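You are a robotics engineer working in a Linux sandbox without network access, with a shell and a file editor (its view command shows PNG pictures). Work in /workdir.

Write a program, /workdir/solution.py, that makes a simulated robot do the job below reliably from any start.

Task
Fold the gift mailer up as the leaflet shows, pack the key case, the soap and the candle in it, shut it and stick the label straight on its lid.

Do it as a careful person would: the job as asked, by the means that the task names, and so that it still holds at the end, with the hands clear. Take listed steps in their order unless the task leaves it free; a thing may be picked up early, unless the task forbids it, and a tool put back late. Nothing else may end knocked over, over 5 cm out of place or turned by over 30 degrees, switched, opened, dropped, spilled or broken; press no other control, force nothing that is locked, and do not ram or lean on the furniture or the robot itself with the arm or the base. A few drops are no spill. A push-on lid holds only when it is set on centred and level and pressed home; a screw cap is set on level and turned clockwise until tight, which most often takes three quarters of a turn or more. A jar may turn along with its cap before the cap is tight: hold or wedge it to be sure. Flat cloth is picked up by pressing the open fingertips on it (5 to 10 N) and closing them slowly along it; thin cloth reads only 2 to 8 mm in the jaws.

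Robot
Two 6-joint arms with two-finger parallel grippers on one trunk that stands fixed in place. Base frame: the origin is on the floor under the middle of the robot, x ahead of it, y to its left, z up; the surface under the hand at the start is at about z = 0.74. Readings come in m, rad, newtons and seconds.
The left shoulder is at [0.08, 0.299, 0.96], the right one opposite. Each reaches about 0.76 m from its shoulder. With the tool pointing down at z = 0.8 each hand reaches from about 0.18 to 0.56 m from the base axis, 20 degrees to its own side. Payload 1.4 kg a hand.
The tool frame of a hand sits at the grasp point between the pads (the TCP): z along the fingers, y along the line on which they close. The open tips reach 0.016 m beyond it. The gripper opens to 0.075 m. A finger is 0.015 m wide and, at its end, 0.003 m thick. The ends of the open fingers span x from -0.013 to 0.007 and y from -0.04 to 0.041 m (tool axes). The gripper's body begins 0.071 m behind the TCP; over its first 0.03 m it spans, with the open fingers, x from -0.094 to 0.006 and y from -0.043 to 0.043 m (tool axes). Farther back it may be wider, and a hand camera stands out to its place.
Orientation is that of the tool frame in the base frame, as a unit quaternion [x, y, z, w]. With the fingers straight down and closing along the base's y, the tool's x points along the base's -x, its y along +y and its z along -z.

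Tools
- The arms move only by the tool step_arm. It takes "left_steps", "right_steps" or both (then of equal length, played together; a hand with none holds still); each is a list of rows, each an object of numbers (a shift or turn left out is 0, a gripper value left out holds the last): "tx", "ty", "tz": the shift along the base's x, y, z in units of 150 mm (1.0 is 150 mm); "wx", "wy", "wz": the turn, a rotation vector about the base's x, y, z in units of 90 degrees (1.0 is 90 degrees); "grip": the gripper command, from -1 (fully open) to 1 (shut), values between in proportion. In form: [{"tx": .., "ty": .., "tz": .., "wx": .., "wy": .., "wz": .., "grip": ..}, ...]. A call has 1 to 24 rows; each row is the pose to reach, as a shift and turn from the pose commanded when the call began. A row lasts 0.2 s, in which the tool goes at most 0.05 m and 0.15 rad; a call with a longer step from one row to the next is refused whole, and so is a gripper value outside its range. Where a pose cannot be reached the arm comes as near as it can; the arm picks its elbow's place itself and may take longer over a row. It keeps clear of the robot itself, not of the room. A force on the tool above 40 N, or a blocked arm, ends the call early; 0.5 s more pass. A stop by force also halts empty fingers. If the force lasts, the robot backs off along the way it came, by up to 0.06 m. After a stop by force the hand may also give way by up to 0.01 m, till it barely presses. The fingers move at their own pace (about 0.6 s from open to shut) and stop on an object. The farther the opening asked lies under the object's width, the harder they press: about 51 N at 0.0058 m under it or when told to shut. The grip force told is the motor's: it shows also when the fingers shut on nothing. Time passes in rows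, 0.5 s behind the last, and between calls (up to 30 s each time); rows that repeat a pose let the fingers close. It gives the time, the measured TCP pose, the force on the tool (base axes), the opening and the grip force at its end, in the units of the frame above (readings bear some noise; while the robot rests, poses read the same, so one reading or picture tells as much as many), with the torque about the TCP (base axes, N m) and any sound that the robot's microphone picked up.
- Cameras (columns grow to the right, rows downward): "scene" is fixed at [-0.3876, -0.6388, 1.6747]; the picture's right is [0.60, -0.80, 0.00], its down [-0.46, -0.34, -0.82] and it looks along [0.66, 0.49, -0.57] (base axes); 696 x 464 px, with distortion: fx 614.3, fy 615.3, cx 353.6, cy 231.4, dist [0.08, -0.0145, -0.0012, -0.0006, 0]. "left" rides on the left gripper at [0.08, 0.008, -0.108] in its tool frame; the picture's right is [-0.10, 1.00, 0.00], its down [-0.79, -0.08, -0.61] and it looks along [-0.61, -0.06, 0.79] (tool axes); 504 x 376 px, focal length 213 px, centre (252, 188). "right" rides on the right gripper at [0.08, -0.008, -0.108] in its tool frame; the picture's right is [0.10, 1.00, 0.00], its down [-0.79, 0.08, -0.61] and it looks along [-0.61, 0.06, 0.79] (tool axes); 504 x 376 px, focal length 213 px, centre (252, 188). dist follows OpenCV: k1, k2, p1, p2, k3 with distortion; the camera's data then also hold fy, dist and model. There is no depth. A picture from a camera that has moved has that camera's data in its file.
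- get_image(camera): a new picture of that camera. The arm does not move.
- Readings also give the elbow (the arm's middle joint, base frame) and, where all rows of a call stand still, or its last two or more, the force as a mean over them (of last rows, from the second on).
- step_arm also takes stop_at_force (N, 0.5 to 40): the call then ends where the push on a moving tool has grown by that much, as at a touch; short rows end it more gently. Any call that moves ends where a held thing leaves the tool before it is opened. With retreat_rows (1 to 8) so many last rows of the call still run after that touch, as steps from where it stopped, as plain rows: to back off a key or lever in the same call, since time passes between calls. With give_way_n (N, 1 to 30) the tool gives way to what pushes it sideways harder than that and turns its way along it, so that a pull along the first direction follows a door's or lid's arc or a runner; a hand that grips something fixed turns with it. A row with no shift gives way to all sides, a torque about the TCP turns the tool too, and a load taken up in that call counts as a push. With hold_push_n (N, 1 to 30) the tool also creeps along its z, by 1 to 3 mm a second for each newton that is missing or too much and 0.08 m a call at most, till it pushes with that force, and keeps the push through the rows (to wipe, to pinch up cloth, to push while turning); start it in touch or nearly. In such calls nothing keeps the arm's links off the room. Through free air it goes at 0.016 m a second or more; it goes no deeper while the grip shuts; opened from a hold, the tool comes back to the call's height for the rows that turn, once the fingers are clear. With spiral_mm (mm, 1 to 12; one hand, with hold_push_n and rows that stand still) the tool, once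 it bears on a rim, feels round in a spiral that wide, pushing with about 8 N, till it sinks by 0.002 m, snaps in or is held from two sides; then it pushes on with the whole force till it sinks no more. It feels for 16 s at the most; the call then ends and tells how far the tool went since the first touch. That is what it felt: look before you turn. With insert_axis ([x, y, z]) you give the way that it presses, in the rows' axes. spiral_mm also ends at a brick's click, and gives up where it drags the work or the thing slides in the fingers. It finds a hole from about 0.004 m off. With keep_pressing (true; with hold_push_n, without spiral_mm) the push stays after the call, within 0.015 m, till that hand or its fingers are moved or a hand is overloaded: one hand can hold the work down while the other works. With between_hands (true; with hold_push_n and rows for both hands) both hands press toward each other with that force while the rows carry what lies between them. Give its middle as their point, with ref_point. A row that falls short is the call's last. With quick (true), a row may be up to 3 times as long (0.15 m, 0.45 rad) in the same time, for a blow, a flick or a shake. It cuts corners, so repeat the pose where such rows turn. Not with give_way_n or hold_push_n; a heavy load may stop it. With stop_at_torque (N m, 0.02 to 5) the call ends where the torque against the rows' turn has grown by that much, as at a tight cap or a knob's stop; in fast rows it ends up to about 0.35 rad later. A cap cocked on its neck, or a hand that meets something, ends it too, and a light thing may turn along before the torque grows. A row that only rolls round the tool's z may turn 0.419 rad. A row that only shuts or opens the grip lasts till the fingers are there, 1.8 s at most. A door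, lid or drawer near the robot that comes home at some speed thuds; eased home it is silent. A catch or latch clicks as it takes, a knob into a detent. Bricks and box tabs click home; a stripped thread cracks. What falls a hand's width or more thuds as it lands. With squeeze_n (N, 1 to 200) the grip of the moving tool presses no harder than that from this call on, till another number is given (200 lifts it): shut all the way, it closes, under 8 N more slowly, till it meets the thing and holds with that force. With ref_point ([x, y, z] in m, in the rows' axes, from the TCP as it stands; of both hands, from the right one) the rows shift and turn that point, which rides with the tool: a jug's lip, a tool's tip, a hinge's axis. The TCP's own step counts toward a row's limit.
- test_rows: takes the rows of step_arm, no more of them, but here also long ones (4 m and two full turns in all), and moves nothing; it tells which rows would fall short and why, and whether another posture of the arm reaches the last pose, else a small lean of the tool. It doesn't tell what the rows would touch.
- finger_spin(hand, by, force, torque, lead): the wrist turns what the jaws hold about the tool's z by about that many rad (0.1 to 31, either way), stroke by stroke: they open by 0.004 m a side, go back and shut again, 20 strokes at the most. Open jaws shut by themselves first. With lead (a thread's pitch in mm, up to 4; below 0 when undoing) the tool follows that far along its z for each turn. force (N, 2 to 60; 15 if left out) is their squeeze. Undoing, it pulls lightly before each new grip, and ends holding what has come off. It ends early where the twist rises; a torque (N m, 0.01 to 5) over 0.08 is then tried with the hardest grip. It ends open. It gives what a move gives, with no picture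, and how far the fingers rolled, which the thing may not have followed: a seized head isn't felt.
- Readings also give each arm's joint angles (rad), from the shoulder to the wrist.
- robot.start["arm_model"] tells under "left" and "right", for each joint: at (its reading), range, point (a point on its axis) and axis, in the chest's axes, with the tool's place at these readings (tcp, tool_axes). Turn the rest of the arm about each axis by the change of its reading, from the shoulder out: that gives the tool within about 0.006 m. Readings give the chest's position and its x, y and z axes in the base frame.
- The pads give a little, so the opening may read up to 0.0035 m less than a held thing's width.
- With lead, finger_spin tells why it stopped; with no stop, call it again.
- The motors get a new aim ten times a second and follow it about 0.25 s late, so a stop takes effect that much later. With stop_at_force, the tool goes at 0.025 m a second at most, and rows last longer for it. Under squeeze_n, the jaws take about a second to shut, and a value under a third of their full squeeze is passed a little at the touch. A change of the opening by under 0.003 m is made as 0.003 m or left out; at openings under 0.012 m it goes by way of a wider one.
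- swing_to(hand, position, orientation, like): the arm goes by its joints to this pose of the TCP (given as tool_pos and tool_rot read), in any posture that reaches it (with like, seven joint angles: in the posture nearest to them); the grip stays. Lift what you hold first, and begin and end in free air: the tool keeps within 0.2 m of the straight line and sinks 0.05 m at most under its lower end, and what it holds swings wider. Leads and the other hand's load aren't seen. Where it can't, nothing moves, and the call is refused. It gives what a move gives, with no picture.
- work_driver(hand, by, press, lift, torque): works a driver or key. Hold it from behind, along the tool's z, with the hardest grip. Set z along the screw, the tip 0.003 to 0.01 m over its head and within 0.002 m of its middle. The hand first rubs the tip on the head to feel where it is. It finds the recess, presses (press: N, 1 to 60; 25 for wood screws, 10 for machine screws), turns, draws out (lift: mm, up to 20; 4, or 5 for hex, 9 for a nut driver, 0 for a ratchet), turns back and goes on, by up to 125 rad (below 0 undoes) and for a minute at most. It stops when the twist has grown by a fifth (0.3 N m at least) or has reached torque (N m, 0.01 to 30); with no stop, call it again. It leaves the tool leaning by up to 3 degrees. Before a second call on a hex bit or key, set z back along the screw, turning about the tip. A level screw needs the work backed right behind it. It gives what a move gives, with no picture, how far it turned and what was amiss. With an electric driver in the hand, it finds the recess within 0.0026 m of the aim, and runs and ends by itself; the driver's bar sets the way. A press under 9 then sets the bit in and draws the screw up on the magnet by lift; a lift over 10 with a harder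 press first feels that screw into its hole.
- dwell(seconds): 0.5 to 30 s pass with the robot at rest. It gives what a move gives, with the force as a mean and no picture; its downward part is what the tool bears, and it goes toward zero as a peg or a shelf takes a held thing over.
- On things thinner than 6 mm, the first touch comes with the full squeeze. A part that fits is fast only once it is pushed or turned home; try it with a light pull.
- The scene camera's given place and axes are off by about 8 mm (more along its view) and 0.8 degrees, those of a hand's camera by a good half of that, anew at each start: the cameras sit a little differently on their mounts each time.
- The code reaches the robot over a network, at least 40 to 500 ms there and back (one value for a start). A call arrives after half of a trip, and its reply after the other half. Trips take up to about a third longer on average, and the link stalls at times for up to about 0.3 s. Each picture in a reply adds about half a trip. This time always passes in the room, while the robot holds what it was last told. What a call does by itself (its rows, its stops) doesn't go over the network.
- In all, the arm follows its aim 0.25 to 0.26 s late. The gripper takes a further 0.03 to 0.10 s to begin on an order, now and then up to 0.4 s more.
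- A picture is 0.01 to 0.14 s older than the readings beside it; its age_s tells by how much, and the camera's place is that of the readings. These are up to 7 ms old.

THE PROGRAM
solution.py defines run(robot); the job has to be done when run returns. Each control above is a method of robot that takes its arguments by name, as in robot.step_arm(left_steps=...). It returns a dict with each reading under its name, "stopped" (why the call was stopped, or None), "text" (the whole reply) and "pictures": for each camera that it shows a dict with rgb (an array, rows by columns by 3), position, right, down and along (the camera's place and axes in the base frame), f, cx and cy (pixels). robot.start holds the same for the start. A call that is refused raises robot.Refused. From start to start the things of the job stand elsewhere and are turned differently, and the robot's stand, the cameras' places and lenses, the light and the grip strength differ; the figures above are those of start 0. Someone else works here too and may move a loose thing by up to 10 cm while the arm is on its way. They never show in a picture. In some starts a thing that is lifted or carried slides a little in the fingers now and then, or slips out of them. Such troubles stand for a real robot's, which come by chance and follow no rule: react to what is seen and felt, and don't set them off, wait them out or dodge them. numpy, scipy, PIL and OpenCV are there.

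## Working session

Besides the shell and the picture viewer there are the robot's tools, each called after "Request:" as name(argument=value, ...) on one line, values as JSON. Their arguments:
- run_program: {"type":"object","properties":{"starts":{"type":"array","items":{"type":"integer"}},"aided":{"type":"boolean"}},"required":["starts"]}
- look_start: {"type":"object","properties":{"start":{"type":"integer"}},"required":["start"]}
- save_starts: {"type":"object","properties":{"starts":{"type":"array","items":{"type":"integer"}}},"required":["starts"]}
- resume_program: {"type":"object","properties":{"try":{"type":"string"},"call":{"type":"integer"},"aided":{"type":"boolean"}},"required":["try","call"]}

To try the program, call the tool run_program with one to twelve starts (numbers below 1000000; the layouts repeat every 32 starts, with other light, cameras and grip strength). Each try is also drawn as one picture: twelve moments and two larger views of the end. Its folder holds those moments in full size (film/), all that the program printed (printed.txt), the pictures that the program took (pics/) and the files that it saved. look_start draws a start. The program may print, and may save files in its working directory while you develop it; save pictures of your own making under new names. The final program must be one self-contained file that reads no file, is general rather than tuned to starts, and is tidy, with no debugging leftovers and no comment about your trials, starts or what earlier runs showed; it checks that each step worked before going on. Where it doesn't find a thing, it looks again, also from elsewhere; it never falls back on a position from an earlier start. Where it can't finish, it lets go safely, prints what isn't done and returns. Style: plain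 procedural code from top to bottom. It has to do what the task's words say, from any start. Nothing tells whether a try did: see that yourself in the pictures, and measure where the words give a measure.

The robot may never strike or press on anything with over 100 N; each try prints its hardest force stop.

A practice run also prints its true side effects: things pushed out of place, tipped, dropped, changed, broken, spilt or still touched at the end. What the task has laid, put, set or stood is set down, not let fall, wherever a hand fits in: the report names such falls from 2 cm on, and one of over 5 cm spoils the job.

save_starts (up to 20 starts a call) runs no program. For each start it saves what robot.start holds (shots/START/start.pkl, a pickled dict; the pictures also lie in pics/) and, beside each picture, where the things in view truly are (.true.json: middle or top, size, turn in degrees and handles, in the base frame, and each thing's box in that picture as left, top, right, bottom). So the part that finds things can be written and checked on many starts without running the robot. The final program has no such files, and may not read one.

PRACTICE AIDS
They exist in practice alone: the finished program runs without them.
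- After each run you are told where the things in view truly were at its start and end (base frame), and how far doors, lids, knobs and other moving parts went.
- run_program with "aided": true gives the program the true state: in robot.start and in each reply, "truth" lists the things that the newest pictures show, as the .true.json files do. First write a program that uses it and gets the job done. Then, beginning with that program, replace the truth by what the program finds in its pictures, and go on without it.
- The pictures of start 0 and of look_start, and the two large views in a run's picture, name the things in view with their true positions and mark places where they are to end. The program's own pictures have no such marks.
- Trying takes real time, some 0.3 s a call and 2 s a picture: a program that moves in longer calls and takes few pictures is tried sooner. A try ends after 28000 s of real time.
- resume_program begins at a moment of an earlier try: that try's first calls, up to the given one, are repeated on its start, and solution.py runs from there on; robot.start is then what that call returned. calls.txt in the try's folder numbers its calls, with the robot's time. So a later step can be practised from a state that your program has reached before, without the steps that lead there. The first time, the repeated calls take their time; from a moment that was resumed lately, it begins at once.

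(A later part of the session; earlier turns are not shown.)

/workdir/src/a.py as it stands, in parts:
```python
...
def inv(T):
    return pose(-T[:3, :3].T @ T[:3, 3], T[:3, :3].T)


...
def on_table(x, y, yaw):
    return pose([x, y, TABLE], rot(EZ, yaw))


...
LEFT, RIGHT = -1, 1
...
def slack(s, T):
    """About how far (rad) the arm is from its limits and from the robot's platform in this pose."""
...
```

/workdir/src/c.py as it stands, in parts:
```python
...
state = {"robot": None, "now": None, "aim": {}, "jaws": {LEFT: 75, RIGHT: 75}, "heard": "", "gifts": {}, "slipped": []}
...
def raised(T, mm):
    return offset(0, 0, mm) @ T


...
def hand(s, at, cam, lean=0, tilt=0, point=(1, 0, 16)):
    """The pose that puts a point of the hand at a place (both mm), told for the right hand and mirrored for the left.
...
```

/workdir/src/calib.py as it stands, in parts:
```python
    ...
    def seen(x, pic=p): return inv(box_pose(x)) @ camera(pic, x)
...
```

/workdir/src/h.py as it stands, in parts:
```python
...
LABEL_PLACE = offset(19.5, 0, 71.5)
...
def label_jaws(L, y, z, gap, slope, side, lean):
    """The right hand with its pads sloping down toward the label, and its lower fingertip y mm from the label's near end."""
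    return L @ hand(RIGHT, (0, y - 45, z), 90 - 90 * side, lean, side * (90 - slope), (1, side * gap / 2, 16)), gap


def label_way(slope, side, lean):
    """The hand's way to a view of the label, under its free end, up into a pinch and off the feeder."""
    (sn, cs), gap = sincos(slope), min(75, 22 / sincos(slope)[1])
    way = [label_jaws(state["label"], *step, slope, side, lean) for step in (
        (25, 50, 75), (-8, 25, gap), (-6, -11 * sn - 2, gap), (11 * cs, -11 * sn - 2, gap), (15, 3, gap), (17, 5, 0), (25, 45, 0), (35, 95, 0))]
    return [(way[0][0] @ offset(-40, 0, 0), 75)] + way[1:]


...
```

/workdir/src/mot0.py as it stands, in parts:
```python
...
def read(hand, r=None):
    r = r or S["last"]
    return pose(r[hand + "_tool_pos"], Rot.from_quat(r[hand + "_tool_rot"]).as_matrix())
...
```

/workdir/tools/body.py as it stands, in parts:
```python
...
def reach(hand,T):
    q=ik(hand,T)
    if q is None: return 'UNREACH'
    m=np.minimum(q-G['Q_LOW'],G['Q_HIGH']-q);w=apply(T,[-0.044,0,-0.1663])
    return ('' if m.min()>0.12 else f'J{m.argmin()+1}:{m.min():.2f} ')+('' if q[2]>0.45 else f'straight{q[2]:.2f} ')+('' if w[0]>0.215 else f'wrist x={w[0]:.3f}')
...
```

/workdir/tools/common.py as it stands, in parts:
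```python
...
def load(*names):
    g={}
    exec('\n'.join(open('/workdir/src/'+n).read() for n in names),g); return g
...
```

```bash
cd /workdir && cat > tmp/feas2.py <<'E'
import sys; sys.path.insert(0,'/workdir/tools')
from body import *
S=pickle.load(open('tmp/stages.pkl','rb'));K=list(S);src=open('solution.py').read().split('\n')
Bs=[on_table(*b) for b in eval(sys.argv[1])];seen={}
for i in range(7,len(K)):
    for s,T,_,l in S[K[i]]: seen.setdefault((i,s,l),[]).append([slack(s,B@T) for B in Bs]+[T])
for (i,s,l),v in seen.items():
    m=np.min([k[:-1] for k in v],0)
    if m.min()<0.15: print(i,s,m,reach(s,Bs[0]@min(v,key=lambda k:k[0])[-1]),src[l-1].strip()[:80])
E
python3 tmp/feas2.py "[(.36,0,-90),(.34,0,-90),(.34,.05,-83),(.33,.1,-76)]"; python3 - <<'E'
import pickle,base64,zlib,sys
sys.path.insert(0,'/workdir/tools')
from common import *
g=load('a.py','b.py')
for run,m in(('053_start9','wings'),('054_start9','shut')):
    L,M,_=pickle.load(open(f'/workdir/runs/{run}/log.pkl','rb'));g['belief'].update(M[m][1][1]);print(m,g['box']()[:2,3]*100,g['yaw_of'](g['box']()),{k:round(v) for k,v in g['bends']().items()})
E
grep -v "^truly" runs/054_start9/printed.txt | cut -c1-200 | head -40
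```

```text
8 1 [0.15 0.13 0.11 0.11]  go(s, *map(push, range(80, 131, 25)), step=8)
8 1 [0.12 0.1  0.09 0.09]  go(s, wing_jaws(s, L, 48, 43, 10), step=4)
8 1 [0.12 0.1  0.09 0.09]  go(s, wing_jaws(s, L, 48, 48, 0), squeeze_n=25)
10 -1 [0.15 0.13 0.18 0.29]  go(s, *map(push, range(80, 131, 25)), step=8)
10 -1 [0.12 0.1  0.16 0.26]  go(s, wing_jaws(s, L, 48, 43, 10), step=4)
10 -1 [0.12 0.1  0.16 0.26]  go(s, wing_jaws(s, L, 48, 48, 0), squeeze_n=25)
11 -1 [0.12 0.1  0.15 0.25] J6:0.12  go(s, wing_jaws(s, L, 48, 20, 45), wing_jaws(s, L, 90, 5, 60), wing_jaws(s, L, 1
12 -1 [0.11 0.18 0.24 0.26] J4:0.11  travel(s, shifted(vee(lid0, 0, 20)[0], 150 * s, 35, 10), jaws=64)
12 -1 [-1.    0.21  0.28  0.31] UNREACH go(s, shifted(vee(lid0, 0, 20)[0], 0, 35, 0), vee(lid0, 0, 20))
12 1 [0.13 0.11 0.1  0.09]  steer({s: vee(lid0 + yields, tuck, 20), -s: (held, 0)})
12 1 [0.13 0.11 0.1  0.09]  steer({s: vee(lid0), -s: (held, 0)})
13 1 [0.12 0.1  0.08 0.08] J6:0.12  go(s, wing_jaws(s, L, 48, 20, 45), wing_jaws(s, L, 90, 5, 60), wing_jaws(s, L, 1
wings [35.9   0.57] -90.92603338479722 {'front': 87, 'back': 92, 'lid': -3, 'tuck': 1, 'left front ear': 83, 'left back ear': 85, 'left outer': 89, 'left top': 62, 'left inner': 91, 'left wing': 100, 'right front ear': 88, 'right back ear': 92, 'right outer': 90, 'right top': 90, 'right inner': 90, 'right wing': 173}
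shut [35.9   0.57] -90.92603338479722 {'front': 87, 'back': 92, 'lid': -3, 'tuck': 1, 'left front ear': 83, 'left back ear': 85, 'left outer': 89, 'left top': 62, 'left inner': 91, 'left wing': 100, 'right front ear': 88, 'right back ear': 92, 'right outer': 90, 'right top': 90, 'right inner': 90, 'right wing': 100}
<90 -2 4> (-6 90 214|-0 -2 -1) (50 50 119|-0 -0 1) [ 1. -1.  5.] 64 [-5. -0.  0. -1.]
<90 -0 8> (-5 76 221|-1 -6 0) (50 48 119|-2 0 0) [ 1. -9.  1.] 64 [-7.  0.  1.  0.]
<90 1 19> (-4 61 217|-0 -5 3) (50 47 118|-3 5 2) [  0. -18.  -3.] 64 [-9. -0.  0.  1.]
<90 1 49> (-4 42 205|0 -6 2) (50 48 119|-0 6 1) [ -1. -19.  -4.] 64 [-9. -0.  0.  2.]
<90 2 69> (-3 30 195|-2 -6 3) (50 49 118|1 8 2) [ -3. -17.  -4.] 64 [-9.  0. -0.  2.]
<90 1 80> (-4 25 184|-0 -3 3) (50 51 119|1 5 -1) [ -4. -12.  -5.] 64 [-8.  0.  0.  1.]
<90 1 91> (-5 25 173|-0 -2 3) (50 51 119|1 3 -0) [-4. -7. -6.] 64 [-7.  0.  0.  2.]
<90 1 107> (-6 31 158|1 1 3) (50 52 119|-1 1 1) [-2. -3. -3.] 64 [-5.  0.  0.  1.]
<89 0 114> (-7 35 151|2 4 2) (50 52 119|0 -2 2) [-1.  4. -2.] 64 [-4. -0.  0. -0.]
<90 2 115> (-5 29 151|-2 -4 3) (50 52 119|0 -3 0) [-1.  7. -2.] 46 [-2. -0.  0. -0.]
<90 4 115> (-5 29 151|0 -0 4) (32 61 22|1 -6 -2) [-0.  7. -1.] 45 [-1. -0.  0. -1.]
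MARK vee 326
<90 14 115> (-5 17 142|0 1 6) (33 61 22|0 -4 -1) [-1.  6. -2.] 45 [-1. -0.  0. -1.]
<91 24 115> (-4 5 129|1 1 8) (33 61 22|0 -2 -1) [-1.  7. -2.] 46 [-1. -0.  1. -2.]
<91 31 115> (-4 -1 119|1 1 8) (33 61 22|-0 -3 -1) [-2.  6. -4.] 50 [-1. -0.  1. -2.]
<90 47 113> (-5 -7 104|0 1 5) (33 61 22|0 -3 -2) [-2.  6. -2.] 54 [-1. -0.  0. -1.]
<91 53 115> (-4 -8 94|0 1 5) (33 61 22|-0 -3 -0) [-3.  3.  0.] 56 [-1. -0.  0. -1.]
<91 56 115> (-4 -10 90|-1 0 2) (33 61 22|1 -3 -0) [-3.  1. -2.] 57 [-1. -0.  0. -1.]
<91 61 115> (-4 -12 84|-1 -2 3) (33 61 22|0 -2 -1) [-5. -3. -3.] 58 [-1. -0.  0. -2.]
<91 53 108> (-3 -29 101|0 -0 -0) (34 58 22|1 -1 -1) [-2. -7. -2.] 75 [-6. -0.  0. -1.]
<91 53 108> (0 -26 97|-0 -2 5) (34 57 22|-1 -3 -1) [ -5. -14.  -7.] 75 [-6. -0.  0. -1.]
<91 67 106> (0 -30 87|1 0 6) (34 57 22|-0 -2 -1) [ -5. -12.  -6.] 75 [-6. -0.  0. -1.]
<91 83 96> (0 -33 76|1 -1 4) (34 57 22|-1 -2 -0) [ -5. -10.  -4.] 75 [-6. -0.  0. -1.]
<91 89 91> (0 -34 72|-0 -0 5) (34 57 22|0 -3 -1) [-5. -9. -5.] 75 [-6. -0.  0. -1.]
<91 89 91> (-8 -43 125|1 0 -3) (34 56 22|-0 -1 -1) [3. 0. 2.] 75 [-6. -0.  0. -1.]
shut [-3 -6 -0|0 -0 -1] li=97/91 lo=90 lt=82/62 ri=88 ro=90 rt=91 fr=89 lw=103 li=89/-3 tu=91/1 rw=103/100
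MARK shut 346
```

```bash
cd /workdir && cat > tmp/lab.py <<'E'
import sys; sys.path.insert(0,'/workdir/tools')
from common import *
g=load('a.py','b.py','c.py','d.py','e.py','f.py','g.py','h.py');globals().update({k:v for k,v in g.items() if not k.startswith('__')})
TH=pickle.load(open('tmp/TH.pkl','rb'))
leans=(-30,-15,0,15,30)
print('lay: slack by yaw (-90..-40) for box at x,y')
for side in(1,-1):
  for lean in leans:
    o=''
    for x,y in((.34,0),(.36,.08),(.41,0.0),(.41,.08)):
        for yaw in(-90,-75,-60,-45):
            P=on_table(x,y,yaw)@LABEL_PLACE
            o+='%4.0f'%(100*min(slack(1,label_jaws(P,yy,z,0,30,side,lean)[0]) for yy,z in((31,56),(16,4),(-19,4))))
        o+=' |'
    print('%2d %3d'%(side,lean),o)
for s in range(32):
    t=TH[s];state['label']=raised(on_table(*t['label']['centre'][:2],t['label']['yaw']),75);o=''
    for side in(1,-1):
        for lean in leans: o+='%4.0f'%(100*max(min(slack(1,T) for T,_ in label_way(sl,side,lean)) for sl in(55,45,65,72)))
        o+=' |'
    if s%2==0 or s in(1,25,9): print('%2d'%s,state['label'][:2,3],t['label']['yaw'],o)
E
python3 tmp/lab.py
```

```text
lay: slack by yaw (-90..-40) for box at x,y
 1 -30  -37 -55 -62 -57 |-100 -39 -46 -41 |  19   1  -6  -1 |-100   1  -6  -1 |
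 1 -15  -57 -66 -63 -49 | -41 -50 -47 -33 |  -1 -10  -7   7 |  -1 -10  -7   7 |
 1   0  -70 -69 -56 -32 | -54 -53 -40 -16 | -14 -13   0  24 | -14 -13   0  24 |
 1  15  -73 -62 -40  -7 | -57 -46 -24   9 | -17  -6  16  29 | -17  -6  16  48 |
 1  30  -68 -47 -16  14 | -52 -31   0  38 | -12   9  26  17 | -12   9  40  38 |
-1 -30  -37 -25  -7  19 | -21  -9   9  35 |   8  17  47  55 |   5  26  48  71 |
-1 -15  -57 -29 -18   1 | -41 -13  -2  17 |  -1  24  33  53 | -11  18  38  57 |
-1   0  -70 -50 -23 -11 | -62 -34  -7   5 | -26   6  26  37 | -40   3  32  45 |
-1  15 -100 -64 -43 -15 |-102 -48 -27   1 | -71  -9  13  28 | -88 -25  13  41 |
-1  30  -80-106 -58 -35 | -77-105 -42 -19 |-107 -55  -2  21 | -97 -75  -5  21 |
 0 [ 0.5  -0.34] -56.0    6  -7 -22 -38 -58 |-100  64  87  97  91 |
 1 [ 0.29 -0.33] -112.0   26  19  10   5  -7 | -20 -15  -6   3 -32 |
 2 [ 0.56 -0.4 ] -117.0   65  89  86  78  69 |  47  39  29  15  -2 |
 4 [ 0.5  -0.23] -118.0    5  71  90  97  91 |  10  -2 -17 -33 -53 |
 6 [ 0.28 -0.25] -116.0   24  16   6  -5 -15 | -33 -25 -29 -57 -81 |
 8 [ 0.43 -0.27] -112.0   62  82  82  76  63 |  35  21   5 -14 -36 |
 9 [ 0.29 -0.35] -105.0   24  19  12   1  -8 | -13 -12  -6   2   6 |
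10 [ 0.45 -0.39] -102.0   84  73  59  45  28 |  80  77  64  50  33 |
12 [ 0.51 -0.32] -113.0   63  84  91  88  79 |  40  31  17   2 -17 |
14 [ 0.49 -0.33] -66.0   26  15   1 -15 -36 |  47  76  93  90  88 |
16 [ 0.38 -0.35] -90.0   65  57  45  24  -0 |  65  69  64  57  50 |
18 [ 0.52 -0.44] -88.0   43  34  23   8 -10 |  64  85  93  84  75 |
20 [ 0.38 -0.39] -112.0   70  71  65  60  44 |  52  57  50  31   7 |
22 [ 0.45 -0.43] -99.0   69  55  42  27   7 |  77  81  80  67  54 |
24 [ 0.37 -0.36] -61.0    9  -7 -26 -48 -69 |  30  50  66  59  39 |
25 [ 0.27 -0.26] -89.0   -6 -13 -17 -18 -15 |  -3 -11 -16 -18 -25 |
26 [ 0.46 -0.41] -86.0   48  36  23   6 -14 |  63  93  88  83  73 |
28 [ 0.41 -0.32] -129.0   39  69  79  73  55 |  15   2 -15 -34 -56 |
30 [ 0.43 -0.41] -87.0   49  36  21   4 -19 |  64  79  82  81  72 |
```

```bash
cd /workdir && cat > tmp/lab.py <<'E'
import sys; sys.path.insert(0,'/workdir/tools')
from common import *
g=load('a.py','b.py','c.py','d.py','e.py','f.py','g.py','h.py');globals().update({k:v for k,v in g.items() if not k.startswith('__')})
for x,y in((.44,0.03),(.44,.1),(.47,0.03),(.47,.1),(.5,.06)):
    o='%.2f %.2f '%(x,y)
    for side,lean in((1,-30),(1,-15),(1,0),(1,15),(-1,-15),(-1,0),(-1,15),(0,0)):
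        for yaw in(-90,-75,-60):
            P=on_table(x,y,yaw)@LABEL_PLACE
            if side: o+='%4.0f'%(100*min(slack(1,label_jaws(P,yy,z,0,30,side,lean)[0]) for yy,z in((31,56),(16,4),(-19,4))))
            else: o+='%4.0f'%(100*min([slack(-1,P@hand(LEFT,(a,b,0),0,30)) for a in(-24,24) for b in(-40,40)]+[slack(-1,P@inv(LABEL_PLACE)@hand(LEFT, (-35, 60, 150), 0, 22))]))
        o+=' |'
    print(o)
E
python3 tmp/lab.py; grep -v "^truly" runs/058_start9/printed.txt | cut -c1-160
```

```text
0.44 0.03   22  25  18 |  23  14  17 |  10  11  24 |   7  18  40 |   2  28  49 | -21  16  43 | -62  -5  32 |-100  26  46 |
0.44 0.10 -100  25  18 |  23  14  17 |  10  11  24 |   7  18  40 |  -7  20  42 | -33   7  34 | -77 -17  22 |  30  43  55 |
0.47 0.03   25  44  42 |  47  38  41 |  34  35  48 |  31  42  53 |   7  31  53 | -13  21  46 | -49   3  37 |-100-100-100 |
0.47 0.10 -100  42  42 |  47  38  41 |  34  35  48 |  31  42  64 |  -2  23  44 | -24  12  37 | -64  -9  27 |-100  26  43 |
0.50 0.06 -100  45  62 |  50  62  65 |  58  59  64 |  55  66  58 |   7  30  51 | -11  21  45 | -44   5  36 |-100-100-100 |
closed [?] li=97/91 lo=90 lt=82/90 ri=88 ro=90 rt=91 fr=89 ba=91 lw=103/90 li=89 tu=91 rw=103/90
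turned [?] li=97/92 lo=90 lt=82/90 ri=88 ro=90 rt=91 fr=89 ba=91 li=89 tu=90 rw=103/90
MARK turned 359
(72, 1, 0)
[-1.  1.  0.  0.  0. 14.]
up (array([-3., -2.,  9.]), -1, 0, [0.815, 0.832]) [-0. -0. 11.] [-3.  2.  2.]
pinch (array([-3., -4., 15.]), 0, 1, [0.815, 0.845]) [ -0. -27.   6.] [ 2. -1.  0.]
off (array([ -4., -11.,  75.]), 0, 74, [0.847, 0.934]) [ -1. -11.  96.] [-1.  1. -3.]
MARK held 373
hover (array([-6., -1., 43.]), -1, 38, [0.827, 0.88]) [  0. -15.  57.] [-1. -1.  0.]
plane [ 0.2  7.9 39.3]
0.6352034 [ -1.4 -10.7   0.   -0.   -0.   -0.8]
MARK hover 378
lay (array([-6., 10., 32.]), 0, 38, [0.816, 0.87]) [ 0. -4. 46.] [-1. -2.  0.]
lay (array([-6.,  7., 26.]), 0, 34, [0.812, 0.861]) [ 0. -8. 38.] [2. 1. 0.]
lay (array([-6.,  4., 21.]), 0, 26, [0.812, 0.852]) [ -0. -14.  29.] [ 0. -0.  1.]
lay (array([-5.,  4., 15.]), 0, 17, [0.812, 0.841]) [  1. -16.  17.] [-0. -0.  1.]
lay (array([-6.,  2., 11.]), 0, 4, [0.812, 0.831]) [  1. -18.   8.] [-0.  0.  0.]
lay (array([-6.,  2.,  9.]), 0, 2, [0.812, 0.828]) [ -0. -18.   4.] [ 0. -0.  3.]
MARK laid 388
pressed (array([-6.,  2.,  8.]), 0, 1, [0.812, 0.827]) [ -0. -18.   4.] [ 0. -1.  1.]
(19 30 76|0 -1 6) pressed (array([-6.,  2.,  8.]), 0, 1, [0.811, 0.826]) [ -1. -19.   3.] [2. 1. 0.]
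(18 9 75|0 1 7) draw (array([-5.,  1.,  5.]), 0, 3, [0.809, 0.823]) [ -0. -19.   7.] [ 2.  1. -2.]
draw (array([-6., -0.,  4.]), 0, 3, [0.809, 0.82]) [  1. -26.   7.] [ 2.  1. -1.]
draw (array([-6., -0.,  3.]), 0, 3, [0.809, 0.819]) [  1. -31.   8.] [ 1.  1. -2.]
draw (array([-6., -0.,  2.]), 0, 3, [0.809, 0.817]) [  1. -34.   8.] [ 1.  0. -2.]
draw (array([-6., -0.,  0.]), 0, 3, [0.808, 0.813]) [  2. -39.   7.] [ 1.  0. -0.]
draw (array([-6., -0.,  0.]), 0, 3, [0.808, 0.813]) [  2. -49.   7.] [ 1.  1. -1.]
end (array([-6., -0.,  0.]), 0, 3, [0.808, 0.813]) [  2. -49.   7.] [ 1.  1. -1.]
```

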